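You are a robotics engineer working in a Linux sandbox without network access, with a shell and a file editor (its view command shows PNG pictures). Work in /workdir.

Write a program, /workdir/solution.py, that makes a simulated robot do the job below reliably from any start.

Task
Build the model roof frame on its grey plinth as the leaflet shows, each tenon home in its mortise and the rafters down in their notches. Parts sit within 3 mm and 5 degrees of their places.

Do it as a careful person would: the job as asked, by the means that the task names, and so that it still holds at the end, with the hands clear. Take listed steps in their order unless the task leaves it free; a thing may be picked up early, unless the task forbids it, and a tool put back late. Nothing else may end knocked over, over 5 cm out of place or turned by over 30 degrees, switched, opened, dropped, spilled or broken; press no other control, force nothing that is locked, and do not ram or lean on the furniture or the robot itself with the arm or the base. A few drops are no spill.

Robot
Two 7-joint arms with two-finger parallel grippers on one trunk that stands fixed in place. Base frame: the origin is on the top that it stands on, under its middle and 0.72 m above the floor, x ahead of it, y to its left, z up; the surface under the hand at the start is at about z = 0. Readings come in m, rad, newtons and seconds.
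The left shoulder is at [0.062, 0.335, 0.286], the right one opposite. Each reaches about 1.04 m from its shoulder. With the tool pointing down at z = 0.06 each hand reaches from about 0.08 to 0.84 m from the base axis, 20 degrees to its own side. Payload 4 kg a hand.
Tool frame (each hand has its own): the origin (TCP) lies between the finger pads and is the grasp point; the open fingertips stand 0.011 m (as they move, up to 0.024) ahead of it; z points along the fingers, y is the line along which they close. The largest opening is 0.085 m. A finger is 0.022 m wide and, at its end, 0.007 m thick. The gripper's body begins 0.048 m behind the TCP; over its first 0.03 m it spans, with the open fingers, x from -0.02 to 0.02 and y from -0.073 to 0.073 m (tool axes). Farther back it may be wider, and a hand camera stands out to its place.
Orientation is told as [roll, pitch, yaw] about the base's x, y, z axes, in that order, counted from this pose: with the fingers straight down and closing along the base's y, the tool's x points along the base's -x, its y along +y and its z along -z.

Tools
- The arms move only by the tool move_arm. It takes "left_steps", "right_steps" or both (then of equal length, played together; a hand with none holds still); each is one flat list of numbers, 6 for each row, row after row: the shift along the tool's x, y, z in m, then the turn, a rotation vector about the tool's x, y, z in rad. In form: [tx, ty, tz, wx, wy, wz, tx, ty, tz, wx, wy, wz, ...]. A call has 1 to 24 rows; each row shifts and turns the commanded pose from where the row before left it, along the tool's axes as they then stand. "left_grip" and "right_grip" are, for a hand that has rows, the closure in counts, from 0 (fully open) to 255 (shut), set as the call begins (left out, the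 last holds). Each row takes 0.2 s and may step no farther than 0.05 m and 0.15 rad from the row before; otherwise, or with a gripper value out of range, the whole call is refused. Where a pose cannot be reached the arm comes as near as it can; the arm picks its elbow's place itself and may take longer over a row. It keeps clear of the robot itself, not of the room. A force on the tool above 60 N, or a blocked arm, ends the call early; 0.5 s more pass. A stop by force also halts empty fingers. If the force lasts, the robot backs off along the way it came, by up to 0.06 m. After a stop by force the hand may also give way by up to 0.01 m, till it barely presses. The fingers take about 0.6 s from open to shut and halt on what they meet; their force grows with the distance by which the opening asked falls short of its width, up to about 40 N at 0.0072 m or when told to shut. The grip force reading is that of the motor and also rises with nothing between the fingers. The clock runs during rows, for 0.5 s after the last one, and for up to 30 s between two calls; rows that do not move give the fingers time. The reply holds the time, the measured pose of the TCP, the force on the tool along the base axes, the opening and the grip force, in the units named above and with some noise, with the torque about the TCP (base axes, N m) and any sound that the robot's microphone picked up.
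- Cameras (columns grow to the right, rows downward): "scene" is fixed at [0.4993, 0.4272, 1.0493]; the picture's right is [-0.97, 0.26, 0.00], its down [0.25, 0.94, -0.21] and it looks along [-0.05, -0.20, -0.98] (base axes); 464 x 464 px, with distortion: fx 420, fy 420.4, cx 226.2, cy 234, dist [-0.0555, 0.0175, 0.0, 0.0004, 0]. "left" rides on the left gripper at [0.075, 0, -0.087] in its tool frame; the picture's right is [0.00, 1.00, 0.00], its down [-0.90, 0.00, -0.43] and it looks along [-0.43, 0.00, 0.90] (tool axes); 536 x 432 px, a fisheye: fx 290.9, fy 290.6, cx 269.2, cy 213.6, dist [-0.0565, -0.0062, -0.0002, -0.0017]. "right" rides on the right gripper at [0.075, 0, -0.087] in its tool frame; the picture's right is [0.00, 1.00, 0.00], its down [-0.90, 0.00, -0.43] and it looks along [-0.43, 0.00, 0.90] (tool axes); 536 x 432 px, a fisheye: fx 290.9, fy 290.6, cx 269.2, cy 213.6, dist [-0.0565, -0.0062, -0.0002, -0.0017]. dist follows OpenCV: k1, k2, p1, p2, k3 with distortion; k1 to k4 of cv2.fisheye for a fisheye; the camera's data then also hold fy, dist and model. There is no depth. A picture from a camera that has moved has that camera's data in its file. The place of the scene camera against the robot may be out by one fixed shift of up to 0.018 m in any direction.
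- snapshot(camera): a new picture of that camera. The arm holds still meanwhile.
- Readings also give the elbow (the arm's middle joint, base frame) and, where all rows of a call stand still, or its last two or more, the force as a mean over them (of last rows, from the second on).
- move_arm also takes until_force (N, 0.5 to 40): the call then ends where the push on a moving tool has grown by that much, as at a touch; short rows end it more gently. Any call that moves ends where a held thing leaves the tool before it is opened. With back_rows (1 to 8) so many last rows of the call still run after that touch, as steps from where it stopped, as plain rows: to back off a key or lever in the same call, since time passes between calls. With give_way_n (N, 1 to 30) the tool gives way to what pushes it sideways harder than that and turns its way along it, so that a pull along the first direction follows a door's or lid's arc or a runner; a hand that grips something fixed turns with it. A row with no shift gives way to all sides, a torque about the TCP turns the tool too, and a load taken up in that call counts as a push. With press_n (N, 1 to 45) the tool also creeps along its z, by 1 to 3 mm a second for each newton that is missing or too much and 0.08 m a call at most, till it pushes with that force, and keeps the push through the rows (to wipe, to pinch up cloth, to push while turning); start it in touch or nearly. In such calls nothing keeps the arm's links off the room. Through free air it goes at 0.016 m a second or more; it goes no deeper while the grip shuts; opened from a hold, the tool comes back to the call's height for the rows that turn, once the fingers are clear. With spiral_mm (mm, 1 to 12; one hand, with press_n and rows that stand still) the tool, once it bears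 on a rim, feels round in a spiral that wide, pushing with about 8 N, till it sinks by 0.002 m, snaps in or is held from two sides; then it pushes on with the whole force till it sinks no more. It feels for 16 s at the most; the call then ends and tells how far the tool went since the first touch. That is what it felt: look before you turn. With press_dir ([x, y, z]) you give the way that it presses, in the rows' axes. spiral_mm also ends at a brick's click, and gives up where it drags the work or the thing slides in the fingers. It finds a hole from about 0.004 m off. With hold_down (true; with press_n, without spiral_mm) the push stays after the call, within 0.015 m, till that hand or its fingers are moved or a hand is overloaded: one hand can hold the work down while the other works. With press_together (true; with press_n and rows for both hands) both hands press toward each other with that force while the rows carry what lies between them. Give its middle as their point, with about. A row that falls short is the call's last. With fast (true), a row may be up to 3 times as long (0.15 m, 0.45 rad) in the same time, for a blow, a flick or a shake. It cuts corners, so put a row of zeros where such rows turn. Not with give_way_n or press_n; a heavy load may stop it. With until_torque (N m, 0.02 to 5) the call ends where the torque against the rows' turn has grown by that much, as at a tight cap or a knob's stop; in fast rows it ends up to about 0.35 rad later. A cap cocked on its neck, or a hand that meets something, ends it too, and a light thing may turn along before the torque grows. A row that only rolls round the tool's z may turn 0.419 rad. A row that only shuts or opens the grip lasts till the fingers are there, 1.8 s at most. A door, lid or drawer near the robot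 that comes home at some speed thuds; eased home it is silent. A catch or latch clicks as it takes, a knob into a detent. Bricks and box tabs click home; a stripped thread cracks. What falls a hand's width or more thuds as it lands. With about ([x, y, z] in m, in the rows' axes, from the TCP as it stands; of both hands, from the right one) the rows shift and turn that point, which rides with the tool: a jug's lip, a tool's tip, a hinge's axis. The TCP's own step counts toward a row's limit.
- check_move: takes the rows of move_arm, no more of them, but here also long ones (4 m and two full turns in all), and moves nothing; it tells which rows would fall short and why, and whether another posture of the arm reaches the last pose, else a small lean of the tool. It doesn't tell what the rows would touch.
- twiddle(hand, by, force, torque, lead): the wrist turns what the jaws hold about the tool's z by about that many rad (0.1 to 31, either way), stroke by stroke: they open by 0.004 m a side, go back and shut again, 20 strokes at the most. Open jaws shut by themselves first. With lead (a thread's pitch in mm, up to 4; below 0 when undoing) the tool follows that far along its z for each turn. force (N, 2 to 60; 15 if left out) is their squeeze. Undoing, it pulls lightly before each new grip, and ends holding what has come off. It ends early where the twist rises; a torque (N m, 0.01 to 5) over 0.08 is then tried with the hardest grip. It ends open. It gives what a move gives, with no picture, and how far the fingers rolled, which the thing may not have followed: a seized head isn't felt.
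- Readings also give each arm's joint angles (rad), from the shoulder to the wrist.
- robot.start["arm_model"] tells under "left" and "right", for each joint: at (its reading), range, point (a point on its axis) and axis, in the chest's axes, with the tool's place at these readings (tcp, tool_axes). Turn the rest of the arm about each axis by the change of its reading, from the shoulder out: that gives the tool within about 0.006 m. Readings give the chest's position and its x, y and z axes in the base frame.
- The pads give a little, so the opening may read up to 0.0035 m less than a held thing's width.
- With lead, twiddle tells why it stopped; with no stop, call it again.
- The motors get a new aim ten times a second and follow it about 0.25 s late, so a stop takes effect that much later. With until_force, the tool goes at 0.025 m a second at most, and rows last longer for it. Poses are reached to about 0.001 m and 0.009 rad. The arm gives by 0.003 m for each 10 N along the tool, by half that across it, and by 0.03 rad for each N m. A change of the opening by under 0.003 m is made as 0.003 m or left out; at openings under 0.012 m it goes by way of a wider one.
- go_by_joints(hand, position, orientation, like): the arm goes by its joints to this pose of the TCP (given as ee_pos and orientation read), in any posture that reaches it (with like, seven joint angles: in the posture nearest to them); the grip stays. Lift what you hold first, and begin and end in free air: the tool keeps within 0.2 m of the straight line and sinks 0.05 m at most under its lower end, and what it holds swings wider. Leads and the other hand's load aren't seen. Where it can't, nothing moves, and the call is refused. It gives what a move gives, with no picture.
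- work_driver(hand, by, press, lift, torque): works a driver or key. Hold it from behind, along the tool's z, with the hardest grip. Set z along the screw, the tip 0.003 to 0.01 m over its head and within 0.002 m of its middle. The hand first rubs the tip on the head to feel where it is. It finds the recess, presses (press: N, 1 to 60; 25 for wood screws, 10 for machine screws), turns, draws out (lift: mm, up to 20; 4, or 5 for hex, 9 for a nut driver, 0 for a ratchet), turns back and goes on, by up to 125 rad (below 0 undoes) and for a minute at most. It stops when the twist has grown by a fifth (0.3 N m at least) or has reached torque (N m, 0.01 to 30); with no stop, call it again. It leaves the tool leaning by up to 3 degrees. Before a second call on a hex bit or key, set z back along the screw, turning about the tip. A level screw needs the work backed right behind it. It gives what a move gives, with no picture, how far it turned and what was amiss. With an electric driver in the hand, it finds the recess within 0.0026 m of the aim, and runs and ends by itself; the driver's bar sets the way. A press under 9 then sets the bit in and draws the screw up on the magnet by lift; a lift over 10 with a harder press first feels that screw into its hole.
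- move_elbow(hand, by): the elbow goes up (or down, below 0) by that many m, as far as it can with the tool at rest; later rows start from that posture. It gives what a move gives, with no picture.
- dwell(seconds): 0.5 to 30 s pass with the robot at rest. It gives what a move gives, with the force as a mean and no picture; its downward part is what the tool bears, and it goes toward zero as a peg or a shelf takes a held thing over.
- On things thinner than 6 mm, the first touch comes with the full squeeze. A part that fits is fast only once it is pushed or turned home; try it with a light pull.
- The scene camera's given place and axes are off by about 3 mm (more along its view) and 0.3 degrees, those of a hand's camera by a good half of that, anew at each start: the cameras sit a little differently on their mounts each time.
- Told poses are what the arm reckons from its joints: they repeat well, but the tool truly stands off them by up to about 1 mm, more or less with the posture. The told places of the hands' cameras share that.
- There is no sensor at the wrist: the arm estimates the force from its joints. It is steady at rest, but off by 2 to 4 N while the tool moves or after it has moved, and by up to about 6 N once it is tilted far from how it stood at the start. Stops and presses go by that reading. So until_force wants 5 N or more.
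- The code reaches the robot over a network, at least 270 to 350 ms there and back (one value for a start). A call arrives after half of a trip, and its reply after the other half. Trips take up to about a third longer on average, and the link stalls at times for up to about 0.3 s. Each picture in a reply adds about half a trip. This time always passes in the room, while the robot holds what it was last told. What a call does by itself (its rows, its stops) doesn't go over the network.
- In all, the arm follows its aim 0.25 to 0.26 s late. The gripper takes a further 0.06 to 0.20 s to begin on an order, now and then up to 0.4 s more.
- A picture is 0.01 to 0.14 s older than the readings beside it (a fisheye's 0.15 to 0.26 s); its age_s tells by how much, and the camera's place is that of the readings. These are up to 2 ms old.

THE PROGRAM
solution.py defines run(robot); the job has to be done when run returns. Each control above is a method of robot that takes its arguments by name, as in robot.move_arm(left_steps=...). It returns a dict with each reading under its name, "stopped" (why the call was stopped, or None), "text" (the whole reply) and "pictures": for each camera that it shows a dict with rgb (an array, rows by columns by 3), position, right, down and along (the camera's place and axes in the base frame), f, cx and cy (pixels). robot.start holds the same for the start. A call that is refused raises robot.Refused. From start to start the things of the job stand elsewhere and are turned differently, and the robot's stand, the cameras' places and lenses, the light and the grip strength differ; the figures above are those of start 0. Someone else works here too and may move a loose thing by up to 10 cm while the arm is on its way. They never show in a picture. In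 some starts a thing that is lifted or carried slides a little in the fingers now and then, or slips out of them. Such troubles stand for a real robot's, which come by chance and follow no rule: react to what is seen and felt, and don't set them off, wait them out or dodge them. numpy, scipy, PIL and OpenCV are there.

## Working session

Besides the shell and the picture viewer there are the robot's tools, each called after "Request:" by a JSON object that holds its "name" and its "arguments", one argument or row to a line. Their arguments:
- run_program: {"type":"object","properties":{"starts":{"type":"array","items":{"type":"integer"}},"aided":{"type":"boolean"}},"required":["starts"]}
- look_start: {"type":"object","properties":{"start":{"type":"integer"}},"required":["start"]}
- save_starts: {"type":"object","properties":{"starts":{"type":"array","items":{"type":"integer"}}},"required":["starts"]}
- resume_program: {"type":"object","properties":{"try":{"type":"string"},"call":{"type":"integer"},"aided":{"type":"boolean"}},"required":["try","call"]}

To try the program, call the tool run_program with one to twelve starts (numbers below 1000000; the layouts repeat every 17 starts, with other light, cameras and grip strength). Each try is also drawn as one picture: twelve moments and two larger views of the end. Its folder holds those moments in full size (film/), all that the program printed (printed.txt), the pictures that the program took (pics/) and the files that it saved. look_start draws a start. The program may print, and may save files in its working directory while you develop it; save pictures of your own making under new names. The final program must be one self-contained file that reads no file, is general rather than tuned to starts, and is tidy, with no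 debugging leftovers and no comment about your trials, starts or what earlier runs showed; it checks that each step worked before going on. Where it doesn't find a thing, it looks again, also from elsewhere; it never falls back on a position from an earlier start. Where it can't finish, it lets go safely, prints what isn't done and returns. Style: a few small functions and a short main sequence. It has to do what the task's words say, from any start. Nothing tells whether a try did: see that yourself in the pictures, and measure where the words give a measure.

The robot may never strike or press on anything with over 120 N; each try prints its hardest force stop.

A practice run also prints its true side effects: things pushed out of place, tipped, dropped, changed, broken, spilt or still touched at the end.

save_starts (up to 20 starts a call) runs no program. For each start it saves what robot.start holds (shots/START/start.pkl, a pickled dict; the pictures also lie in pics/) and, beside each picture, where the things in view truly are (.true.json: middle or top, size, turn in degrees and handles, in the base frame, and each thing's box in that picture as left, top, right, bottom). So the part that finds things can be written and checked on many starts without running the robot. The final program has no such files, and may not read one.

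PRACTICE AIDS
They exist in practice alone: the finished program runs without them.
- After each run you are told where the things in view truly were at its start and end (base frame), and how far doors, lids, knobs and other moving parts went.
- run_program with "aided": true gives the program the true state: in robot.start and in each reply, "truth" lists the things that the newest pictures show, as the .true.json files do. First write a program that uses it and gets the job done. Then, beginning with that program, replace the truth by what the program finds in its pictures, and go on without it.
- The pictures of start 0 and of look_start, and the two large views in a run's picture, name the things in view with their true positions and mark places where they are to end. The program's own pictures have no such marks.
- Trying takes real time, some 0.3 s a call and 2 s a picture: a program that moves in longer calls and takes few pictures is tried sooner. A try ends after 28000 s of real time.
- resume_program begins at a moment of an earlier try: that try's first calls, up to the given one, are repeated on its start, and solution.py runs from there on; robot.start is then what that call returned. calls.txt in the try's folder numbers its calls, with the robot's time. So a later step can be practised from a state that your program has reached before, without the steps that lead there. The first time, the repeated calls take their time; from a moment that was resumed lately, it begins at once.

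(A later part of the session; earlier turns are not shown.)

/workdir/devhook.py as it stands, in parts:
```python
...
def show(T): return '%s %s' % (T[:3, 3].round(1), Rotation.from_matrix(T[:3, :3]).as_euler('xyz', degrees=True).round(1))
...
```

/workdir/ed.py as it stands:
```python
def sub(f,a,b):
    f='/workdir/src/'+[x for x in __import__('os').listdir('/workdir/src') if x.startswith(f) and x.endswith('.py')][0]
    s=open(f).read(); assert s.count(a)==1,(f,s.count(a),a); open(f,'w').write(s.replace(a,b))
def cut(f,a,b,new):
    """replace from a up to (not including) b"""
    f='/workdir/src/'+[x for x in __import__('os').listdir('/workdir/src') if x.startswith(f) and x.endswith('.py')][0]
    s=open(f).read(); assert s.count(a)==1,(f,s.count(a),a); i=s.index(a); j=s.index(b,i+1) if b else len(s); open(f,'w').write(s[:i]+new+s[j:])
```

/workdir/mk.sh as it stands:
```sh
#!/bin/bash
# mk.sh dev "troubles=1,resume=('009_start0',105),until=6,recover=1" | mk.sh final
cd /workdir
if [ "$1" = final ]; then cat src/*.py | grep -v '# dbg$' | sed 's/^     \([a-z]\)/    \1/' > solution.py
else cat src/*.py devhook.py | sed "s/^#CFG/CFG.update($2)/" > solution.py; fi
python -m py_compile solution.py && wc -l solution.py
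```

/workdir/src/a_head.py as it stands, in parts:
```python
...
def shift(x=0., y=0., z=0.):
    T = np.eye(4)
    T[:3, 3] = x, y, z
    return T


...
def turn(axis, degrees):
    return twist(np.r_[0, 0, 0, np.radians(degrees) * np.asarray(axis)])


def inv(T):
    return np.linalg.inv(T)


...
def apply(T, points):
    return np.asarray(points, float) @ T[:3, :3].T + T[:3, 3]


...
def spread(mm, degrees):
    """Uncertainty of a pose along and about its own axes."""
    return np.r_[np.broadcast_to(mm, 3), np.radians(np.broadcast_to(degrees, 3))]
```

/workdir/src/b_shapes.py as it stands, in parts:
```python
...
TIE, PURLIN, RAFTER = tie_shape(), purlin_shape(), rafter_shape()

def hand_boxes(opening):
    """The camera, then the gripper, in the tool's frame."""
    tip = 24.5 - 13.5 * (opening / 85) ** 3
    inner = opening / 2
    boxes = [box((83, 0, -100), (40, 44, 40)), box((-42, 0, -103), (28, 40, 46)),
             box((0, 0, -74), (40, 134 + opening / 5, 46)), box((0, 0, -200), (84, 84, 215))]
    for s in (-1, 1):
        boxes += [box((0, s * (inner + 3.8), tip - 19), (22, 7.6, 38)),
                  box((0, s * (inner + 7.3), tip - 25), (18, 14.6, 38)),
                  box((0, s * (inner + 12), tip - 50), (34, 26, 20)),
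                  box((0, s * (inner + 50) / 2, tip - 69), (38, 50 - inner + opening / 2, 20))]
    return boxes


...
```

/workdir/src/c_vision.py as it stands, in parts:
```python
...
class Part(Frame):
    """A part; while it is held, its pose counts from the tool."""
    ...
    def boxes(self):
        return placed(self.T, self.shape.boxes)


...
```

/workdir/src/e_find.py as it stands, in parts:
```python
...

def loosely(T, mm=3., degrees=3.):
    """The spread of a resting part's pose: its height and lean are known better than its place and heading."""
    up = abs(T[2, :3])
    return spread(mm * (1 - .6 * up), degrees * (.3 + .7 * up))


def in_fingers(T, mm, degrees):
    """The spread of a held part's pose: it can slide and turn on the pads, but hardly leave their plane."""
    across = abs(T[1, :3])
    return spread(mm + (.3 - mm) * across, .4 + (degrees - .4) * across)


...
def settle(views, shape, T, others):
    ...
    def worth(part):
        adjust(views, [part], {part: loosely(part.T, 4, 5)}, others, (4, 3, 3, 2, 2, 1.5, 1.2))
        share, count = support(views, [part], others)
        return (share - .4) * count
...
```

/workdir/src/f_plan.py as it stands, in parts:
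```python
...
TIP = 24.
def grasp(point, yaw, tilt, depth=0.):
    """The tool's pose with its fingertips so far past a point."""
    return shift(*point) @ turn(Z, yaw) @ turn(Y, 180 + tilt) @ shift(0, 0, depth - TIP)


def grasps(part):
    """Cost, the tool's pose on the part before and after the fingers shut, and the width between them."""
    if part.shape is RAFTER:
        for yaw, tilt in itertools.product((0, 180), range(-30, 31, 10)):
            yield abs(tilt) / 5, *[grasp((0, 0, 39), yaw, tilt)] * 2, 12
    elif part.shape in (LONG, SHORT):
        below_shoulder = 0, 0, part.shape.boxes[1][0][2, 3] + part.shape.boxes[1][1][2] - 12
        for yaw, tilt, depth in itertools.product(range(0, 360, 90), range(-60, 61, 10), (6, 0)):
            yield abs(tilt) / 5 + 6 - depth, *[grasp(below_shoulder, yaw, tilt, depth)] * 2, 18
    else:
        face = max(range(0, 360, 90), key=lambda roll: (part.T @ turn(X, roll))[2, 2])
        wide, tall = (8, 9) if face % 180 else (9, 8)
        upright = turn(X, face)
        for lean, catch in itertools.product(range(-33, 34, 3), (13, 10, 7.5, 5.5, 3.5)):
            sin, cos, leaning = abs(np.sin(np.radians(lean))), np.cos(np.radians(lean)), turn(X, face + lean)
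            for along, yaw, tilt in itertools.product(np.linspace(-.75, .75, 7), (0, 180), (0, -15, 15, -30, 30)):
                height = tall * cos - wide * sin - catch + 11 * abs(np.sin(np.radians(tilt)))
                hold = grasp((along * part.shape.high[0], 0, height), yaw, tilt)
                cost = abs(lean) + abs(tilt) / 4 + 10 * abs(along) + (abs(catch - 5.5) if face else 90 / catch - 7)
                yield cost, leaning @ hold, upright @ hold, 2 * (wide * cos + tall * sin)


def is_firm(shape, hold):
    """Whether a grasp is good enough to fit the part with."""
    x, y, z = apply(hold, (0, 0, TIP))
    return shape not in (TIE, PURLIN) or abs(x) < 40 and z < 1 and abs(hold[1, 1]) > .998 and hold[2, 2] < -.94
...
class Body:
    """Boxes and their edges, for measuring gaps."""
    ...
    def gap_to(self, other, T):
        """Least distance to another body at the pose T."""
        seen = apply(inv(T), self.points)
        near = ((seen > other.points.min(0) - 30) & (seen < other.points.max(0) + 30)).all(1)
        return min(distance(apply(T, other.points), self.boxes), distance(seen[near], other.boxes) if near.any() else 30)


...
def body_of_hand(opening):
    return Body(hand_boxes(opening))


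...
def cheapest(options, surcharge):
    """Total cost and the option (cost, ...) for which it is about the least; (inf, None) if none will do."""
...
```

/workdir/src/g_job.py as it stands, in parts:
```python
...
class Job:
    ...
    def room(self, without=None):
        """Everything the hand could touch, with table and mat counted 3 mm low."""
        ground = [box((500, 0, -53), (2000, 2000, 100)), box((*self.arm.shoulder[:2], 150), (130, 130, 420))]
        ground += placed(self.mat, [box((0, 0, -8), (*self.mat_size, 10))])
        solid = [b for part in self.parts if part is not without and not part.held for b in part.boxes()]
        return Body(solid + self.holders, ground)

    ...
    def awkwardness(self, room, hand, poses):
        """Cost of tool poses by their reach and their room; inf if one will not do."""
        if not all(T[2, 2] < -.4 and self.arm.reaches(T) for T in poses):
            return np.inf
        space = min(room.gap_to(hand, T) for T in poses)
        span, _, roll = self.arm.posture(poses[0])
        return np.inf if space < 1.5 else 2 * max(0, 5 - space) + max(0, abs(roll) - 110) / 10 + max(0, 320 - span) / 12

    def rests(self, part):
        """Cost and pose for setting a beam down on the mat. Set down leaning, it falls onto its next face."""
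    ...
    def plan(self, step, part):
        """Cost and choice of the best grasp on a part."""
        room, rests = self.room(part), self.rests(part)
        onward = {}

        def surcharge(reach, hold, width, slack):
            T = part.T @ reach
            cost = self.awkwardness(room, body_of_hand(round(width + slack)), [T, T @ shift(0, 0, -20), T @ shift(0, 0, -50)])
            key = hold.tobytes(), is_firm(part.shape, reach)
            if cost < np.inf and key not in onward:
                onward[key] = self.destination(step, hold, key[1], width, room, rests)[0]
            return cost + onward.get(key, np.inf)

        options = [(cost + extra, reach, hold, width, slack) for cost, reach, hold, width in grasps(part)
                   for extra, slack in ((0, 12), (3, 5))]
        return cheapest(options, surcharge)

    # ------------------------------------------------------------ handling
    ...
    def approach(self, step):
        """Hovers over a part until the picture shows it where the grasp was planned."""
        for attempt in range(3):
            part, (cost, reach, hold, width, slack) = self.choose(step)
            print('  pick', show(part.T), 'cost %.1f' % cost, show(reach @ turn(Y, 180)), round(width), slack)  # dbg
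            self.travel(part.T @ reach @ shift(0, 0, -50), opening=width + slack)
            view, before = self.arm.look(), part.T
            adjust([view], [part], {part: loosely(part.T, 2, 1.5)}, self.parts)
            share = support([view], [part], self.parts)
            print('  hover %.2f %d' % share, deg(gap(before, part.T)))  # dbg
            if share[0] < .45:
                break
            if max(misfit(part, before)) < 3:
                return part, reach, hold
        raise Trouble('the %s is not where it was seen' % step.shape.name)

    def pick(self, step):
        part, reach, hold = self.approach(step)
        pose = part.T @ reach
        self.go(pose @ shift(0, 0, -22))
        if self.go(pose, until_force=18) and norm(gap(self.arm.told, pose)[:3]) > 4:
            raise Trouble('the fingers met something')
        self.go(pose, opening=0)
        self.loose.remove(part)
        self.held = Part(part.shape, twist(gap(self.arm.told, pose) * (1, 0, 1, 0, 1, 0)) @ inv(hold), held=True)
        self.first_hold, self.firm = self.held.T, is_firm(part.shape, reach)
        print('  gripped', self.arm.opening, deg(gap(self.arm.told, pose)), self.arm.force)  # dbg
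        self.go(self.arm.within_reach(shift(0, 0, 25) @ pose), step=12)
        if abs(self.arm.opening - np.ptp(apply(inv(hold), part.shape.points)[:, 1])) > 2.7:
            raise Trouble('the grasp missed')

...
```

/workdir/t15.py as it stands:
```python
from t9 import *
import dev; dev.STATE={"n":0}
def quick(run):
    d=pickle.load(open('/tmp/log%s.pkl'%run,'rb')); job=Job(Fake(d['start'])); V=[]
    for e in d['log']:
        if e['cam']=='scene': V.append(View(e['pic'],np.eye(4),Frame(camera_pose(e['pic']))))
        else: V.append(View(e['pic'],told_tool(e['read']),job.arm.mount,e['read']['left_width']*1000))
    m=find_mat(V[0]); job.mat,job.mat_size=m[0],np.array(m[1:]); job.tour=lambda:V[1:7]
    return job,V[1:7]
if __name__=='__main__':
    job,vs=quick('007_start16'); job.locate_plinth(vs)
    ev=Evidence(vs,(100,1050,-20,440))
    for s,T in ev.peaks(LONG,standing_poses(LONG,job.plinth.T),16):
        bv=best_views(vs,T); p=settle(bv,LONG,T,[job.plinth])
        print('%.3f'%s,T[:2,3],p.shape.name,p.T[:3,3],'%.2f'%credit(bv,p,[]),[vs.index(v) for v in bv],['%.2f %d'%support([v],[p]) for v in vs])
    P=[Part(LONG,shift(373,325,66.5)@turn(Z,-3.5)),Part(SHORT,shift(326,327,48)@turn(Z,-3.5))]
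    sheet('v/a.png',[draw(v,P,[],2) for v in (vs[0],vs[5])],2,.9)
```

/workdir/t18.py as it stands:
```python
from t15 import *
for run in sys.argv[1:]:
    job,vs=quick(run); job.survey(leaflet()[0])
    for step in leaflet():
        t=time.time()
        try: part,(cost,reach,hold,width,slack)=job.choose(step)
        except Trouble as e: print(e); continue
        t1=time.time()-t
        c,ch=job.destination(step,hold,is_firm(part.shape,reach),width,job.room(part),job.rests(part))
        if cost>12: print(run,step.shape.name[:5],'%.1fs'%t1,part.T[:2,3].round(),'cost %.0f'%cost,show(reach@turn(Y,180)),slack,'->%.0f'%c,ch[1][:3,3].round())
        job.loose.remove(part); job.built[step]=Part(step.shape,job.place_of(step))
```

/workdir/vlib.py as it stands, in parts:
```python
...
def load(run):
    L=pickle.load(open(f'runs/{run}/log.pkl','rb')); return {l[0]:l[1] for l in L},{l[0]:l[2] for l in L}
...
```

```bash
cd /workdir && head -c 1500 runs/013_start26/calls.txt; echo; grep -o "left_grip[^,]*" runs/013_start26/calls.txt | sort | uniq -c | head; python - <<'E'
import pickle
d=pickle.load(open('/workdir/runs/013_start26/log.pkl','rb'))
print([(e['n'],round(e['read']['left_width']*1000,1)) for e in d['log']])
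E
grep -n "pick" runs/013_start26/debug.txt | awk '{print $(NF-1),$NF}' | tr '\n' ';'; grep -n "grip" runs/003_start0/printed.txt runs/004_start0/printed.txt runs/005_start0/printed.txt | head -20 | cut -c1-200
```

```text
1 2.7 s move_arm
2 3.8 s move_arm
3 4.1 s snapshot
4 5.4 s move_arm
5 8.8 s move_arm
6 9.2 s snapshot
7 11.2 s move_arm
8 11.5 s snapshot
9 13.7 s move_arm
10 14.1 s snapshot
11 16.2 s move_arm
12 16.6 s snapshot
13 22.0 s move_arm
14 22.4 s snapshot
15 24.8 s move_arm
16 25.1 s snapshot
17 28.4 s move_arm
18 28.7 s snapshot
19 31.0 s move_arm
20 31.3 s snapshot
21 54.6 s move_arm
22 54.9 s snapshot
23 56.2 s move_arm
24 58.0 s move_arm
25 59.5 s move_arm
26 60.9 s move_arm
27 61.5 s snapshot
28 64.8 s move_arm
29 65.1 s snapshot
30 67.5 s move_arm
31 67.8 s snapshot
32 69.7 s move_arm
33 70.0 s snapshot
34 72.2 s move_arm
35 73.9 s move_arm
36 74.2 s snapshot
37 78.1 s move_arm
38 78.4 s snapshot
39 80.4 s move_arm
40 82.2 s move_arm
41 83.7 s move_arm
42 85.2 s move_arm
43 85.6 s snapshot
44 89.1 s move_arm
45 89.5 s snapshot
46 91.9 s move_arm
47 92.2 s snapshot
48 94.1 s move_arm
49 94.5 s snapshot
50 96.3 s move_arm
51 97.9 s move_arm
52 98.3 s snapshot
53 102.5 s move_arm
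54 102.9 s snapshot
55 104.2 s move_arm
56 105.9 s move_arm
57 107.5 s move_arm
58 109.0 s move_arm
59 109.3 s snapshot
60 112.0 s move_arm
61 112.4 s snapshot
62 114.8 s move_arm
63 115.2 s snapshot
64 117.1 s move_arm
65 117.4 s snapshot
66 119.7 s move_arm
67 121.3 s move_arm
68 121.7 s snapshot
69 124.3 s move_arm
70 124.7 s snapshot
71 125.9 s move_arm
72 127.6 s move_arm
73 129.2 s move_arm
74 130.7 s move_arm
75 131.0 s snapshot
76 134.9 s move_arm
77 135.3 s snapshot
78 137.7 s move_arm
79 138.
[(3, 85.1), (6, 85.1), (8, 85.1), (10, 85.1), (12, 85.1), (14, 85.1), (16, 85.1), (18, 85.1), (20, 85.1), (22, 30.4), (27, 17.8), (29, 17.8), (31, 17.8), (33, 17.8), (36, 26.9), (38, 30.1), (43, 17.8), (45, 17.8), (47, 17.8), (49, 17.8), (52, 26.9), (54, 30.1), (59, 17.8), (61, 17.8), (63, 17.8), (65, 17.8), (68, 26.9), (70, 30.1), (75, 17.8), (77, 17.8), (79, 17.8), (81, 17.8), (84, 26.9), (86, 30.8), (91, 17.8), (93, 17.8), (95, 17.8), (97, 17.8), (99, 17.8), (101, 17.8), (103, 17.8), (105, 17.8), (108, 27.3), (110, 30.1), (115, 17.8), (117, 17.8), (119, 17.8), (121, 17.8), (123, 17.8), (125, 17.8), (127, 17.8), (130, 26.9), (132, 30.8), (137, 18.5), (139, 17.8), (141, 17.8), (143, 17.8), (145, 17.8), (147, 17.8), (149, 17.8), (152, 27.3), (154, 31.8), (159, 17.8), (161, 17.8), (163, 17.8), (165, 17.8), (167, 17.8), (169, 17.8), (171, 17.8), (173, 17.8), (175, 17.8), (178, 27.3), (180, 30.1), (185, 17.8), (187, 17.8), (189, 17.8), (191, 17.8), (194, 26.9), (196, 30.1), (201, 17.8), (203, 17.8), (205, 17.8), (207, 17.8), (210, 26.9), (212, 34.7), (217, 18.9), (219, 18.9), (221, 18.9), (223, 18.9), (225, 18.5), (227, 18.5), (229, 18.5), (232, 27.3), (234, 24.5), (239, 11.9), (242, 11.9), (244, 11.9), (246, 11.9), (248, 11.9), (250, 11.9), (253, 21.7), (257, 84.7), (259, 84.7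), (261, 84.7), (263, 84.7), (265, 84.7), (267, 84.7), (269, 84.7), (271, 84.7), (273, 23.4), (278, 11.9), (280, 11.9), (282, 11.9), (284, 11.9), (286, 11.9), (288, 11.9), (291, 21.7), (293, 24.5), (298, 11.9), (300, 11.9), (302, 11.9), (304, 11.9), (306, 11.9), (308, 11.9), (311, 21.7), (315, 85.1), (318, 85.1), (320, 85.1), (322, 85.1), (324, 85.1), (326, 85.1), (328, 85.1), (330, 85.1), (332, 24.5), (337, 11.9), (339, 11.9), (341, 11.9), (343, 11.9), (345, 11.9), (347, 11.9), (350, 21.7), (354, 85.1), (357, 85.1), (359, 85.1), (361, 84.7), (363, 84.7), (365, 85.1), (367, 84.7), (369, 85.1)]
18 12;18 12;18 12;18 12;19 12;18 12;19 12;20 12;18 12;18 12;22 12;12 12;12 12;12 12;12 12;runs/005_start0/printed.txt:5:grip 0 0.0851 0.0 [0.1, -0.7, 0.3] [0.4 0.3 0.1] 22.6
runs/005_start0/printed.txt:8:grip 105 0.0504 0.1 [0.2, -0.8, 0.5] [0.4 0.3 0. ] 26.6
runs/005_start0/printed.txt:11:grip 165 0.0304 0.1 [0.2, -0.6, 0.3] [0.4 0.3 0. ] 30.2
runs/005_start0/printed.txt:14:grip 201 0.0184 0.1 [0.2, -0.6, 0.2] [ 0.4  0.3 -0.1] 34.1
runs/005_start0/printed.txt:17:grip 255 0.0 28.9 [0.3, -0.6, 0.3] [ 0.4  0.3 -0.1] 37.9
runs/005_start0/printed.txt:29:grip 255 0.0099 39.6 [2.2, -0.2, 0.2] [0.4 0.5 0.4] 53.4
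runs/005_start0/printed.txt:125:grip 165 0.0296 0.1 [0.6, -1.9, 0.5] [-0.2  0.  -0.1] 115.3
runs/005_start0/printed.txt:132:grip 255 0.012 40.0 [1.7, -1.2, 1.4] [ 0.7  1.6 -3.5] 124.8
```

```bash
cd /workdir && python - <<'E'
from ed import *
sub('b','''def hand_boxes(opening):
    """The camera, then the gripper, in the tool's frame."""
    tip = 24.5 - 13.5 * (opening / 85) ** 3
    inner = opening / 2
''','''def fingertip(opening):
    """How far the fingertips stand ahead of the TCP; they swing back as they open."""
    return np.sqrt(57.5 ** 2 - (opening / 2 - 5.5) ** 2) - 33


def hand_boxes(opening):
    """The camera, then the gripper, in the tool's frame."""
    tip, inner = fingertip(opening), opening / 2
''')
sub('f','''                yield cost, leaning @ hold, upright @ hold, 2 * (wide * cos + tall * sin)
''','''                yield cost, leaning @ hold, upright @ hold, 2 * (wide * cos + tall * sin)
    if part.shape is PURLIN:
        for yaw, tilt in itertools.product((90, 270), [*range(-65, -10, 5), *range(15, 70, 5)]):
            in_notches = grasp((0, 0, 3.2), yaw, tilt, TIP - fingertip(66)) @ shift(11 * np.sign(tilt), 0, 0)
            yield 10 + abs(tilt) / 5, in_notches, in_notches, 67
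''')
sub('g','''        room, rests = self.room(part), self.rests(part)
        onward = {}
''','''        here, room, rests, onward = self.room(), self.room(part), self.rests(part), {}
''')
sub('g','''cost = self.awkwardness(room, body_of_hand(round(width + slack)), [T''','''cost = self.awkwardness(here, body_of_hand(round(width + slack)), [T''')
sub('g','''        options = [(cost + extra, reach, hold, width, slack) for cost, reach, hold, width in grasps(part)
                   for extra, slack in ((0, 12), (3, 5))]
        return cheapest(options, surcharge)
''','''        return cheapest([(*option, slack) for option in grasps(part) for slack in (12, 5.5)], surcharge)
''')
sub('g','''                return part, reach, hold
''','''                return part, reach, hold, width
''')
sub('g','''        part, reach, hold = self.approach(step)''','''        part, reach, hold, width = self.approach(step)''')
sub('g','''        if abs(self.arm.opening - np.ptp(apply(inv(hold), part.shape.points)[:, 1])) > 2.7:''','''        if not .65 * width < self.arm.opening < width + 2.7:''')
cut('e','def loosely(','def in_fingers','''def loosely(part, mm, degrees):
    """The spread of a resting part's pose. Its height and lean are known best, but a beam may roll off an edge."""
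    up = abs(part.T[2, :3])
    return spread(mm * (1 - .6 * up), degrees * (.3 + .7 * np.maximum(up, X * (part.shape in (TIE, PURLIN)))))


''')
sub('e','loosely(part.T, 4, 5)','loosely(part, 4, 5)')
sub('g','loosely(part.T, 2, 1.5)','loosely(part, 2, 1.5)')
E
cat > t20.py <<'E'
from t15 import *
P=Part(PURLIN,np.eye(4)); B=Body(P.boxes())
for g in grasps(P):
    if g[3]==67 and g[1][1,0]>0: print(round(g[0]),show(g[1]@turn(Y,180)),[round(B.gap_to(body_of_hand(o),g[1]),1) for o in (72,73,79,67)])
E
python t20.py | head -12; ls /tmp/log*.pkl; (python t18.py 007_start16 006_start1 006_start3 > /tmp/o1 2>&1 &  python t18.py 007_start13 007_start12 009_start4 007_start11 > /tmp/o2 2>&1; wait; cat /tmp/o1 /tmp/o2 | grep -v -e seated -e survey)
```

```text
23 [ 0.   11.21 20.56] [  0. -65. -90.] [np.float64(0.3), np.float64(0.4), np.float64(-0.5), np.float64(-0.3)]
22 [ 0.    9.65 21.48] [  0. -60. -90.] [np.float64(0.8), np.float64(1.0), np.float64(-0.5), np.float64(0.1)]
21 [ 0.    8.02 22.25] [  0. -55. -90.] [np.float64(1.3), np.float64(1.5), np.float64(-0.5), np.float64(0.1)]
20 [ 0.    6.33 22.87] [  0. -50. -90.] [np.float64(1.7), np.float64(1.9), np.float64(-0.5), np.float64(0.1)]
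19 [ 0.    4.59 23.35] [  0. -45. -90.] [np.float64(2.1), np.float64(2.3), np.float64(-0.5), np.float64(0.1)]
18 [ 0.    2.82 23.67] [  0. -40. -90.] [np.float64(2.4), np.float64(2.5), np.float64(-0.5), np.float64(0.1)]
17 [ 0.    1.03 23.84] [  0. -35. -90.] [np.float64(2.6), np.float64(2.5), np.float64(-0.5), np.float64(0.1)]
16 [-0.   -0.78 23.85] [  0. -30. -90.] [np.float64(2.6), np.float64(2.5), np.float64(-0.5), np.float64(0.1)]
15 [-0.   -2.57 23.71] [  0. -25. -90.] [np.float64(2.6), np.float64(2.5), np.float64(-0.5), np.float64(0.1)]
14 [-0.   -4.35 23.4 ] [  0. -20. -90.] [np.float64(2.6), np.float64(2.5), np.float64(-0.5), np.float64(0.1)]
13 [-0.   -6.1  22.95] [  0. -15. -90.] [np.float64(2.6), np.float64(2.5), np.float64(-0.5), np.float64(0.1)]
13 [ 0.    6.1  22.95] [  0.  15. -90.] [np.float64(2.6), np.float64(2.5), np.float64(-0.5), np.float64(0.1)]
/tmp/log006_start1.pkl
/tmp/log006_start3.pkl
/tmp/log007_start11.pkl
/tmp/log007_start12.pkl
/tmp/log007_start13.pkl
/tmp/log007_start16.pkl
/tmp/log008_start2.pkl
/tmp/log009_start0.pkl
/tmp/log009_start4.pkl
007_start16 notch 2.5s [922. 140.] cost 18 [ 0.    2.82 23.67] [-0. 40. 90.] 5.5 ->41 [589. 293.  17.]
006_start1 tie b 13.1s [932. 204.] cost 36 [ 56.25  22.17 -11.3 ] [-117.    0.    0.] 5.5 ->88 [519. 350.  18.]
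006_start1 notch 3.9s [864. 224.] cost 14 [-0.   -4.35 23.4 ] [ 0. 20. 90.] 5.5 ->39 [599. 335.  17.]
006_start3 notch 2.5s [898. 243.] cost 17 [ 0.    1.03 23.84] [ 0. 35. 90.] 5.5 ->40 [712. 310.  17.]
007_start13 notch 6.8s [868. 251.] cost 23 [-25.79  28.16  -7.55] [104.51   3.84 165.49] 5.5 ->6 [493. 345.  21.]
007_start12 notch 2.6s [904. 194.] cost 16 [-0.   -0.78 23.85] [ 0. 30. 90.] 5.5 ->41 [528. 312.  17.]
009_start4 notch 6.4s [888. 150.] cost 15 [-0.   -2.57 23.71] [ 0. 25. 90.] 5.5 ->40 [530. 309.  17.]
```

```bash
cd /workdir && ./mk.sh dev "troubles=4"
```

```text
1295 solution.py
```

Request:
{"name": "run_program", "arguments": {
  "starts": [18,33,30,29],
  "aided": true
}}

```text
start 18: the program ran to its end; ended at 345 s after 162 calls; force stops 0; side effects: none; picture: runs/014_start18/film.png
truly, at the start (base frame, m): model plinth middle [0.562, 0.203, 0.02], turned 179.0 degrees; long model post middle [0.359, 0.307, 0.067], turned 179.0 degrees; long model post middle [0.311, 0.308, 0.067], turned 179.0 degrees; long model post middle [0.263, 0.309, 0.067], turned 179.0 degrees; long model post middle [0.359, 0.355, 0.067], turned 179.0 degrees; model tie beam middle [0.931, 0.204, 0.009], turned -27.0 degrees; short model post middle [0.311, 0.356, 0.048], turned 179.0 degrees; model tie beam middle [0.472, 0.342, 0.017], turned -91.0 degrees; short model post middle [0.263, 0.357, 0.048], turned 179.0 degrees; notched model beam middle [0.768, 0.225, 0.017], turned -91.0 degrees; notched model beam middle [0.816, 0.225, 0.017], turned -91.0 degrees; notched model beam middle [0.864, 0.224, 0.017], turned -91.0 degrees; model rafter pair middle [0.38, 0.178, 0.067], turned 179.0 degrees; model rafter pair middle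 [0.334, 0.179, 0.067], turned 179.0 degrees; model rafter pair middle [0.288, 0.179, 0.067], turned 179.0 degrees; model rafter pair middle [0.242, 0.18, 0.067], turned 179.0 degrees
truly, at the end (base frame, m): model plinth middle [0.562, 0.203, 0.02], turned 179.0 degrees; long model post middle [0.647, 0.147, 0.076], turned 179.0 degrees; long model post middle [0.478, 0.26, 0.076], turned 179.0 degrees; long model post middle [0.477, 0.15, 0.076], turned 179.0 degrees; long model post middle [0.648, 0.257, 0.076], turned 179.0 degrees; model tie beam middle [0.931, 0.204, 0.009], turned -27.0 degrees; short model post middle [0.312, 0.356, 0.048], turned 179.0 degrees; model tie beam middle [0.648, 0.202, 0.109], turned 179.0 degrees; short model post middle [0.264, 0.357, 0.048], turned 179.0 degrees; notched model beam middle [0.768, 0.225, 0.017], turned -91.0 degrees; notched model beam middle [0.816, 0.225, 0.017], turned -91.0 degrees; notched model beam middle [0.864, 0.224, 0.017], turned -91.0 degrees; model rafter pair middle [0.38, 0.178, 0.067], turned 179.0 degrees; model rafter pair middle [0.334, 0.179, 0.067], turned 179.0 degrees; model rafter pair middle [0.288, 0.179, 0.067], turned 179.0 degrees; model rafter pair middle [0.242, 0.18, 0.067], turned 179.0 degrees
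Trouble: no tie beam that can be taken
Trouble: no tie beam that can be taken
Trouble: no tie beam that can be taken
Trouble: no tie beam that can be taken
aborted
real 712 cpu 129 calls 162 pics 66

start 33: the program ran to its end; ended at 698 s after 403 calls; force stops 0; side effects: none; picture: runs/014_start33/film.png
truly, at the start (base frame, m): model plinth middle [0.569, 0.165, 0.02], turned 177.0 degrees; long model post middle [0.37, 0.278, 0.067], turned 177.0 degrees; long model post middle [0.322, 0.28, 0.067], turned 177.0 degrees; long model post middle [0.274, 0.283, 0.067], turned 177.0 degrees; long model post middle [0.373, 0.326, 0.067], turned 177.0 degrees; model tie beam middle [0.667, 0.296, 0.017], turned -93.0 degrees; short model post middle [0.325, 0.328, 0.048], turned 177.0 degrees; model tie beam middle [0.506, 0.327, 0.017], turned -61.0 degrees; short model post middle [0.277, 0.331, 0.048], turned 177.0 degrees; notched model beam middle [0.775, 0.178, 0.017], turned -93.0 degrees; notched model beam middle [0.823, 0.175, 0.017], turned -93.0 degrees; notched model beam middle [0.921, 0.14, 0.015], turned 74.0 degrees; model rafter pair middle [0.386, 0.148, 0.067], turned 177.0 degrees; model rafter pair middle [0.34, 0.15, 0.067], turned 177.0 degrees; model rafter pair middle [0.294, 0.153, 0.067], turned 177.0 degrees; model rafter pair middle [0.248, 0.156, 0.067], turned 177.0 degrees
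truly, at the end (base frame, m): model plinth middle [0.569, 0.165, 0.02], turned 177.0 degrees; long model post middle [0.657, 0.215, 0.076], turned 177.0 degrees; long model post middle [0.488, 0.225, 0.076], turned 176.0 degrees; long model post middle [0.481, 0.116, 0.076], turned 176.0 degrees; long model post middle [0.651, 0.105, 0.076], turned 176.0 degrees; model tie beam middle [0.484, 0.17, 0.109], turned -3.0 degrees; short model post middle [0.654, 0.16, 0.143], turned 176.0 degrees; model tie beam middle [0.654, 0.16, 0.109], turned 177.0 degrees; short model post middle [0.484, 0.17, 0.143], turned 177.0 degrees; notched model beam middle [0.566, 0.11, 0.125], turned -4.0 degrees; notched model beam middle [0.572, 0.22, 0.125], turned -3.0 degrees; notched model beam middle [0.569, 0.165, 0.177], turned -3.0 degrees; model rafter pair middle [0.681, 0.159, 0.151], turned -4.0 degrees; model rafter pair middle [0.609, 0.163, 0.151], turned 176.0 degrees; model rafter pair middle [0.529, 0.168, 0.151], turned 176.0 degrees; model rafter pair middle [0.457, 0.172, 0.151], turned 176.0 degrees
Trouble: stopped in row 5 (left hand): the held thing left the tool; the commanded pose is now the measured one
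The frame is built.
real 1674 cpu 118 calls 403 pics 156

start 30: the program ran to its end; ended at 597 s after 349 calls; force stops 0; side effects: none; picture: runs/014_start30/film.png
truly, at the start (base frame, m): model plinth middle [0.496, 0.191, 0.02], turned 178.0 degrees; long model post middle [0.294, 0.298, 0.067], turned 178.0 degrees; long model post middle [0.246, 0.3, 0.067], turned 178.0 degrees; long model post middle [0.198, 0.301, 0.067], turned 178.0 degrees; long model post middle [0.296, 0.346, 0.067], turned 178.0 degrees; model tie beam middle [0.606, 0.297, 0.017], turned -90.0 degrees; short model post middle [0.248, 0.348, 0.048], turned 178.0 degrees; model tie beam middle [0.408, 0.331, 0.017], turned -92.0 degrees; short model post middle [0.2, 0.349, 0.048], turned 178.0 degrees; notched model beam middle [0.867, 0.25, 0.009], turned 92.0 degrees; notched model beam middle [0.746, 0.161, 0.017], turned 87.0 degrees; notched model beam middle [0.797, 0.207, 0.017], turned -92.0 degrees; model rafter pair middle [0.313, 0.169, 0.067], turned 178.0 degrees; model rafter pair middle [0.267, 0.17, 0.067], turned 178.0 degrees; model rafter pair middle [0.221, 0.172, 0.067], turned 178.0 degrees; model rafter pair middle [0.175, 0.173, 0.067], turned 178.0 degrees
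truly, at the end (base frame, m): model plinth middle [0.496, 0.191, 0.02], turned 178.0 degrees; long model post middle [0.583, 0.243, 0.076], turned 178.0 degrees; long model post middle [0.413, 0.249, 0.076], turned 178.0 degrees; long model post middle [0.41, 0.138, 0.076], turned 178.0 degrees; long model post middle [0.58, 0.133, 0.076], turned 178.0 degrees; model tie beam middle [0.412, 0.194, 0.109], turned 178.0 degrees; short model post middle [0.581, 0.188, 0.143], turned 178.0 degrees; model tie beam middle [0.581, 0.188, 0.109], turned 178.0 degrees; short model post middle [0.412, 0.193, 0.143], turned 178.0 degrees; notched model beam middle [0.497, 0.191, 0.177], turned -2.0 degrees; notched model beam middle [0.494, 0.136, 0.125], turned 178.0 degrees; notched model beam middle [0.498, 0.246, 0.125], turned -2.0 degrees; model rafter pair middle [0.608, 0.187, 0.151], turned -2.0 degrees; model rafter pair middle [0.537, 0.19, 0.151], turned 178.0 degrees; model rafter pair middle [0.456, 0.192, 0.151], turned -2.0 degrees; model rafter pair middle [0.385, 0.195, 0.151], turned -2.0 degrees
The frame is built.
real 1445 cpu 96 calls 349 pics 135

start 29: the program ran to its end; ended at 709 s after 412 calls; force stops 0; side effects: none; picture: runs/014_start29/film.png
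truly, at the start (base frame, m): model plinth middle [0.479, 0.179, 0.02], turned -180.0 degrees; long model post middle [0.274, 0.28, 0.067], turned -180.0 degrees; long model post middle [0.226, 0.28, 0.067], turned -180.0 degrees; long model post middle [0.178, 0.279, 0.067], turned -180.0 degrees; long model post middle [0.274, 0.328, 0.067], turned -180.0 degrees; model tie beam middle [0.587, 0.373, 0.009], turned -94.0 degrees; short model post middle [0.226, 0.328, 0.048], turned -180.0 degrees; model tie beam middle [0.373, 0.379, 0.009], turned 93.0 degrees; short model post middle [0.178, 0.327, 0.048], turned -180.0 degrees; notched model beam middle [0.684, 0.205, 0.017], turned -90.0 degrees; notched model beam middle [0.904, 0.193, 0.008], turned -71.0 degrees; notched model beam middle [0.78, 0.205, 0.017], turned -90.0 degrees; model rafter pair middle [0.297, 0.151, 0.067], turned -180.0 degrees; model rafter pair middle [0.251, 0.151, 0.067], turned -180.0 degrees; model rafter pair middle [0.205, 0.15, 0.067], turned -180.0 degrees; model rafter pair middle [0.159, 0.15, 0.067], turned -180.0 degrees
truly, at the end (base frame, m): model plinth middle [0.479, 0.179, 0.02], turned -180.0 degrees; long model post middle [0.564, 0.235, 0.076], turned -180.0 degrees; long model post middle [0.394, 0.234, 0.076], turned -180.0 degrees; long model post middle [0.395, 0.124, 0.076], turned -180.0 degrees; long model post middle [0.565, 0.125, 0.076], turned -180.0 degrees; model tie beam middle [0.395, 0.179, 0.109], turned 0.0 degrees; short model post middle [0.564, 0.179, 0.143], turned -90.0 degrees; model tie beam middle [0.564, 0.18, 0.109], turned -180.0 degrees; short model post middle [0.395, 0.18, 0.143], turned 180.0 degrees; notched model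 beam middle [0.48, 0.125, 0.125], turned 0.0 degrees; notched model beam middle [0.48, 0.18, 0.177], turned 180.0 degrees; notched model beam middle [0.48, 0.234, 0.125], turned 0.0 degrees; model rafter pair middle [0.591, 0.179, 0.151], turned 0.0 degrees; model rafter pair middle [0.52, 0.179, 0.151], turned -179.0 degrees; model rafter pair middle [0.44, 0.18, 0.151], turned -180.0 degrees; model rafter pair middle [0.368, 0.18, 0.151], turned -180.0 degrees
Trouble: stopped in row 3 (left hand): the held thing left the tool; the commanded pose is now the measured one
The frame is built.
real 1690 cpu 121 calls 412 pics 157
```

```bash
cd /workdir && grep -n -B12 -A14 "left the tool" runs/014_start33/debug.txt | cut -c1-260 | head -60; echo ======; grep -n -B12 -A14 "left the tool" runs/014_start29/debug.txt | cut -c1-260 | head -60; echo =====; tail -22 runs/014_start18/debug.txt | cut -c1-260
```

```text
37-  destination 0.0 [481.  114.8  76.4] [ 0.  -0.  -3.4] hold [ 3.1  0.4 28.9] [  0.4 -10.  180. ]
38-    77 [ 0.03 -0.72 14.11] F [-1.6 -0.4  0.9] err [ 0.26  0.3  -0.17] view [-0.74  0.01  0.21] 0.85
39-    79 [-0.19 -0.02 -4.31] F [-1.3 -1.5  0.9] err [-0.56  0.02 -0.12] view [-0.2  -0.31  0.22] 0.84
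40-    81 [-0.68 -0.07 -9.36] F [-1.  -1.   7.2] err [-0.75 -0.   -2.5 ] view [-0.26 -0.42  0.21] 0.85
41-  seated long post 0.78 [-0.63 -0.14  0.61  0.25 -0.25 -0.  ]
42-STEP 4 tie beam call 84 clock 141.0 real 296
43-  pick [506.6 326.7  16.9] [-0.1 -0.  28.6] cost -0.1 [ 0. -0. 19.] [  0.  -0. 180.] 18 12
44-  hover 1.00 96 [-0.29 -0.36  0.32 -0.03  0.09 -0.03]
45-  gripped 18.0 [-0.01 -0.5   0.22  0.01  0.08 -0.1 ] [0.3 0.4 0.7]
46-  destination 0.0 [653.9 159.6 109. ] [-0.  -0.  86.6] hold [ 0.1  0.1 19. ] [  0.    0.1 180. ]
47-  elbow 20.050376925143837 [ 23.  41.  35. 106. -34.  44.   2.]
48-  elbow 9.150376925143746 [ 17.  39.  25. 106. -24.  41.  -7.] [-0.16 -0.03 -0.25 -0.01 -0.02  0.06]
49:  !! 93 155.9 ['stopped in row 5 (left hand): the held thing left the tool; the commanded pose is now the measured one'] [ 25.  30.  32.  94. -18.  61. -26.] 0.0 [0.5236, 0.2943, 0.1818]
50:Trouble: stopped in row 5 (left hand): the held thing left the tool; the commanded pose is now the measured one
51-STEP 4 tie beam call 93 clock 155.9 real 325
52-  seated tie beam 0.28 [ 0.76 -0.16  0.31  1.78  0.39 -0.14]
53-  seated long post 0.80 [-0.32  0.25  0.67 -0.2   0.1   0.85]
54-  seated long post 0.75 [-0.25  0.13  0.15  0.08 -0.07  2.29]
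55-  seated long post 0.82 [-0.02  0.15  0.8   0.02 -0.03 -0.02]
56-  seated long post 0.81 [-0.17 -0.18  0.3  -0.02 -0.03  0.21]
57-survey 112 4 r(385,147,67,t0) r(339,150,67,t0) r(293,153,67,t0) r(247,155,67,t0) n(775,177,17,t0) n(823,174,17,t0) n(922,138,15,t10) t(533,291,17,t1) t(672,290,17,t1) s(277,331,48,t1) s(325,328,47,t0)
58-STEP 4 tie beam call 112 clock 185.2 real 384
59-  pick [533.6 291.9  17.4] [-0.6  0.  21.9] cost -0.1 [ 0. -0. 19.] [  0.  -0. 180.] 18 12
60-  hover 1.00 108 [-0.49 -0.23 -0.55  0.14  0.36 -0.04]
61-  gripped 18.0 [-0.22 -0.25  0.16 -0.18  0.18 -0.01] [ 0.  -0.3  1.3]
62-    feel 119 [0.94 0.9  0.86 0.94] [-0.79 -0.38  0.15 -0.08 -0.21 -0.07]
63-  destination 0.0 [653.9 159.1 109. ] [ 0.  -0.1 86.5] hold [-0.6  0.4 19. ] [   0.1   -0.4 -179.9]
64-  elbow 40.665620695139296 [ 43.  51.  52.  64. -39.  81. -84.]
======
54-  gripped 18.0 [-0.15 -0.32  0.73  0.28 -0.05 -0.05] [-1.4 -0.6  0.9]
55-  destination 0.0 [564.4 179.6 109.1] [-0.  -0.1 90.2] hold [-0.1 -0.  19.5] [-0.   0.4 -0.1]
56-  mouths [ 0.   -0.01 -0.01  0.11]
57-    118 [ 0.49  0.89 12.52 -0.01  0.76 12.8 ] F [-0.9  0.6 -1.1] err [-0.28 -0.18  0.53] view [-0.1   0.09 -0.08] 0.92
58-    120 [ 0.7   0.03 -4.35  0.95 -0.33  2.95] F [-1.1 -0.7 -0.9] err [-0.03 -0.32 -0.17] view [-0.07 -0.26 -0.12] 0.93
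59-    122 [-0.42  0.63 -5.56 -0.46  0.5  -4.56] F [-1.3 -0.3 -1.3] err [-0.25  0.31  0.08] view [-0.23 -0.44 -0.35] 0.92
60-    124 [  0.39  -0.45 -29.73   0.31  -0.57 -30.15] F [-1.6 -0.7  4.2] err [ 0.07 -0.63 -2.84] view [-0.2  -0.23 -0.18] 0.89
61-  seated tie beam 0.98 [ 0.23  0.33 -0.31 -0.11 -0.1   0.05]
62-STEP 5 tie beam call 127 clock 210.9 real 456
63-  pick [587.2 373.2   9.5] [ 91.2   0.1 177.5] cost 2.0 [-0.  29.5 -0. ] [-90.   0.   0.] 16 12
64-  hover 0.99 69 [-0.31  0.02 -0.32 -0.03  0.02  0.14]
65-  gripped 15.9 [ 0.08  0.03 -0.53  0.01  0.01 -0.17] [-1.9 -1.   1.1]
66:  !! 133 224.4 ['stopped in row 3 (left hand): the held thing left the tool; the commanded pose is now the measured one'] [-6. 45. -0. 87. -1. 48.  9.] 0.0 [0.5877, 0.3731, 0.064]
67:Trouble: stopped in row 3 (left hand): the held thing left the tool; the commanded pose is now the measured one
68-STEP 5 tie beam call 133 clock 224.4 real 479
69-  seated tie beam 0.18 [ 0.35  0.14 -0.21  0.16 -0.37 -0.22]
70-  seated tie beam 0.94 [-0.37  0.2   0.57  0.04 -0.11 -0.06]
71-  seated long post 0.78 [ 0.19  0.12  0.37 -0.02  0.08  1.09]
72-  seated long post 0.75 [ 0.21 -0.4   0.3   0.19 -0.02  0.42]
73-survey 152 5 r(297,150,66,t0) r(251,150,66,t0) r(204,149,66,t0) r(158,149,66,t0) n(781,205,16,t0) n(684,205,17,t1) n(904,193,8,t0) t(588,381,8,t91) s(177,327,48,t1) s(225,327,49,t1)
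74-STEP 5 tie beam call 152 clock 253.8 real 532
75-  pick [588.5 381.2   8.9] [ 90.9   0.4 174.9] cost 2.0 [-0.  29.5 -0. ] [-90.   0.   0.] 16 12
76-  hover 0.98 69 [ 0.52 -0.24 -0.53 -0.2   0.14  0.21]
77-  gripped 15.9 [ 0.17 -0.06  0.01  0.22 -0.03  0.29] [ 0.  -1.6  0.2]
78-  destination 3.0 [436.  314.   20.9] [40.  0.  0.] hold [ 0.7 29.4  0.2] [-90.    0.2  -0.2]
79-  down [-0.24  0.03 -0.27  0.16 -0.14  0.  ] [-3.   0.7 -0.1]
80-  elbow 48.118926078760865 [-35.  42. -52. 105.  41.  54.  54.]
81-  elbow 7.218926078760887 [-17.  32. -21. 106.  16.  45.  77.] [ 0.23 -0.22  0.26  0.04 -0.15 -0.05]
=====
STEP 5 tie beam call 124 clock 224.4 real 508
  elbow 22.128114459166454 [ 35.  41.  42.  76. -28.  73. -81.]
  elbow 6.928114459166409 [ 26.  38.  26.  76. -17.  70. -89.] [-0.59  0.44  0.46  0.19  0.04 -0.06]
  seated tie beam 0.32 [-0.   -0.26  0.03 -0.84  0.04 -0.07]
  seated long post 0.78 [ 0.22 -0.41  0.26  0.27  0.19 -0.18]
  seated long post 0.82 [ 0.21 -0.4   0.11  0.13  0.22 -0.29]
  seated tie beam 0.87 [-0.2  -0.62  0.12  0.25 -0.1  -0.07]
survey 143 5 r(379,178,66,t0) r(333,178,66,t0) r(241,180,67,t0) r(287,179,66,t0) n(768,225,17,t1) n(816,224,18,t0) n(864,223,17,t0) t(931,203,10,t90) s(263,357,48,t1) s(311,356,48,t0)
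STEP 5 tie beam call 143 clock 282.0 real 590
Trouble: no tie beam that can be taken
STEP 5 tie beam call 143 clock 282.0 real 608
  elbow 22.164037399587187 [ 28.  41.  42.  74. -28.  74. -75.]
  elbow 9.164037399587187 [ 22.  39.  30.  74. -19.  72. -81.] [ 0.21 -0.36 -0.75 -0.   -0.    0.13]
  seated tie beam 0.30 [-0.09  0.07  0.48 -2.54  0.63  0.27]
  seated tie beam 0.92 [-0.01 -0.74  0.28  0.08  0.22 -0.03]
  seated long post 0.82 [ 0.13  0.02  0.63 -0.06  0.08  0.54]
  seated long post 0.73 [ 0.17 -0.14  0.41  0.02  0.1  -0.81]
survey 162 5 r(379,178,67,t0) r(241,180,67,t1) r(333,178,67,t0) r(287,179,67,t1) n(768,225,17,t1) n(864,224,17,t0) n(816,224,17,t0) t(931,203,9,t90) s(263,356,48,t1) s(311,356,48,t0)
STEP 5 tie beam call 162 clock 344.3 real 695
Trouble: no tie beam that can be taken
STEP 5 tie beam call 162 clock 344.3 real 712
aborted
```

```bash
cd /workdir && cat tr.py; python tr.py 014_start33 | cut -c1-200 | head -70
```

```text
import pickle,sys,numpy as np
# prints changes of truth over a run
d=pickle.load(open(f'runs/{sys.argv[1]}/log.pkl','rb')); seen=[]
for e in d['log']:
    t=e['truth']
    if not t: continue
    things=t['things'] if isinstance(t,dict) and 'things' in t else t
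    if isinstance(things,dict): things=[x for v in things.values() for x in (v['things'] if isinstance(v,dict) else v)]
    for x in things:
        c=np.array(x['centre'])*1000
        if len(sys.argv)>2 and sys.argv[2] not in x['name']: continue
        if not any(n==x['name'] and np.linalg.norm(c-p)<2.5 for n,p in seen):
            seen.append((x['name'],c))
            if e['n']>15: print(e['n'],e['read']['clock'],x['name'],c.round(),x['yaw'],x['tilt'],'tool',np.array(e['read']['left_ee_pos'])*1000)
27 58.0 long model post [370. 278.  91.] 176.0 0 tool [370.1 277.7 122.5]
29 61.7 long model post [657. 214. 100.] 177.0 0 tool [657.1 212.9 130.9]
31 64.4 long model post [657. 214.  81.] 177.0 1 tool [656.8 213.2 112.3]
33 66.4 long model post [657. 214.  76.] 177.0 0 tool [657.  213.3 106.7]
43 80.0 long model post [373. 326.  91.] 177.0 1 tool [373.  324.7 122.4]
45 83.9 long model post [650. 105.  99.] 177.0 0 tool [650.1 102.9 130.8]
47 86.8 long model post [651. 105.  81.] 177.0 0 tool [650.2 103.8 112.5]
49 89.0 long model post [651. 105.  76.] 177.0 0 tool [650.3 103.7 107. ]
59 105.3 long model post [322. 281.  91.] 177.0 1 tool [324.2 280.6 122.2]
61 108.5 long model post [489. 225. 100.] 177.0 0 tool [491.2 224.  131.2]
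63 111.3 long model post [488. 225.  81.] 177.0 0 tool [490.4 224.5 112.5]
65 113.5 long model post [488. 225.  76.] 176.0 0 tool [490.6 224.1 106.8]
75 127.5 long model post [274. 283.  92.] 177.0 1 tool [278.  282.8 122.5]
77 131.6 long model post [480. 115.  99.] 177.0 1 tool [484.5 114.5 129.5]
79 134.4 long model post [481. 115.  80.] 177.0 1 tool [484.  115.  111.2]
81 136.7 long model post [481. 115.  76.] 177.0 0 tool [484.  114.7 106.1]
91 151.1 model tie beam [506. 326.  42.] -61.0 0 tool [506.  326.1  61.1]
98 162.1 model tie beam [672. 291.  17.] -87.0 0 tool [438.1 347.  195. ]
98 162.1 model tie beam [533. 292.  17.] 112.0 180 tool [438.1 347.  195. ]
119 209.2 model tie beam [533. 293.  42.] 112.0 180 tool [531.9 292.1  60.8]
121 214.2 model tie beam [616. 117. 164.] 177.0 179 tool [615.2 116.5 183.4]
124 218.9 model tie beam [686. 113. 165.] 177.0 180 tool [685.3 111.8 183.6]
126 221.6 model tie beam [653. 159. 154.] 177.0 180 tool [652.9 158.5 173.1]
128 224.8 model tie beam [654. 159. 139.] 177.0 176 tool [653.4 157.  158.1]
130 227.9 model tie beam [654. 160. 134.] 177.0 179 tool [654.3 158.7 153.5]
132 231.0 model tie beam [654. 160. 109.] 177.0 180 tool [654.  158.8 128.3]
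142 247.5 model tie beam [671. 290.  42.] -88.0 0 tool [690.5 290.6  61.5]
144 253.0 model tie beam [447. 127. 164.] -3.0 0 tool [448.  145.8 183.4]
146 255.6 model tie beam [517. 123. 164.] -3.0 0 tool [518.3 141.8 182.4]
148 258.4 model tie beam [484. 169. 154.] -3.0 0 tool [485.1 188.  173.1]
150 261.6 model tie beam [485. 169. 139.] -3.0 4 tool [485.7 186.4 159.1]
152 264.7 model tie beam [484. 170. 135.] -3.0 1 tool [485.  188.2 154.6]
154 267.8 model tie beam [484. 169. 109.] -3.0 0 tool [485.  187.9 128.1]
165 288.6 notched model beam [775. 177.  41.] -94.0 1 tool [774.4 177.3  60.7]
167 294.9 notched model beam [523. 147. 163.] -3.0 2 tool [522.4 146.9 183.5]
169 297.6 notched model beam [518.  77. 164.] -3.0 2 tool [518.1  76.9 182.9]
171 300.5 notched model beam [565. 110. 154.] -3.0 2 tool [565.2 109.8 172.6]
173 303.7 notched model beam [565. 110. 138.] -3.0 3 tool [564.2 109.3 157.4]
175 306.7 notched model beam [566. 110. 134.] -3.0 2 tool [565.3 109.7 152.9]
177 309.3 notched model beam [566. 110. 125.] -3.0 1 tool [565.8 109.1 144.4]
187 327.9 notched model beam [816. 176.  44.] -93.0 10 tool [813.7 175.8  63.2]
189 334.7 notched model beam [578. 305.  32.] -3.0 1 tool [578.7 304.5  51.1]
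194 345.8 notched model beam [578. 306.  17.] -3.0 0 tool [526.  278.3 109.2]
203 360.9 notched model beam [578. 306.  42.] -3.0 0 tool [579.7 306.3  61.5]
205 364.6 notched model beam [529. 257. 164.] -3.0 0 tool [530.6 256.5 183.2]
207 368.0 notched model beam [525. 188. 164.] -3.0 0 tool [526.  187.5 184.1]
209 371.0 notched model beam [572. 220. 154.] -3.0 0 tool [573.1 219.  173.8]
211 374.2 notched model beam [572. 219. 139.] -3.0 3 tool [571.8 218.8 159.1]
213 377.3 notched model beam [572. 220. 135.] -3.0 1 tool [573.  219.7 154.2]
215 379.8 notched model beam [572. 220. 125.] -3.0 0 tool [573.5 219.3 144.8]
225 394.0 short model post [326. 328.  73.] 177.0 0 tool [328.7 327.6 104.8]
227 398.9 short model post [654. 160. 169.] 177.0 0 tool [656.8 158.7 200.7]
229 401.8 short model post [655. 159. 149.] 177.0 0 tool [657.2 158.4 181.7]
231 404.1 short model post [655. 159. 143.] 176.0 0 tool [658.7 159.1 176.1]
241 419.1 short model post [277. 331.  73.] 176.0 0 tool [284.  330.8 104.1]
243 423.1 short model post [484. 170. 169.] 177.0 1 tool [491.  168.5 200.5]
245 425.9 short model post [485. 169. 150.] 177.0 1 tool [491.  168.7 181.5]
247 428.3 short model post [485. 169. 143.] 177.0 1 tool [491.3 168.7 174.3]
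257 447.6 notched model beam [921. 141.  40.] 74.0 11 tool [921.5 141.2  65.1]
259 455.2 notched model beam [618. 303.  30.] -4.0 0 tool [618.9 306.7  55.7]
266 471.4 notched model beam [619. 304.  17.] -4.0 0 tool [566.3 276.7 109. ]
276 488.7 notched model beam [619. 303.  42.] -4.0 0 tool [619.7 302.7  61.6]
278 492.4 notched model beam [526. 202. 212.] -3.0 0 tool [526.1 200.8 231.2]
280 495.1 notched model beam [522. 132. 212.] -3.0 0 tool [522.2 132.  231.1]
282 498.2 notched model beam [569. 165. 202.] -3.0 0 tool [569.5 164.6 220.9]
284 501.4 notched model beam [569. 165. 188.] -3.0 3 tool [568.2 164.3 206.7]
286 504.5 notched model beam [570. 165. 183.] -3.0 1 tool [569.5 164.2 201.5]
288 507.3 notched model beam [569. 165. 177.] -3.0 0 tool [569.6 164.3 196. ]
298 523.6 model rafter pair [386. 148.  92.] 177.0 0 tool [385.6 143.2 154.1]
301 533.6 model rafter pair [644. 117. 219.] -3.0 0 tool [643.3 120.1 283.9]
```

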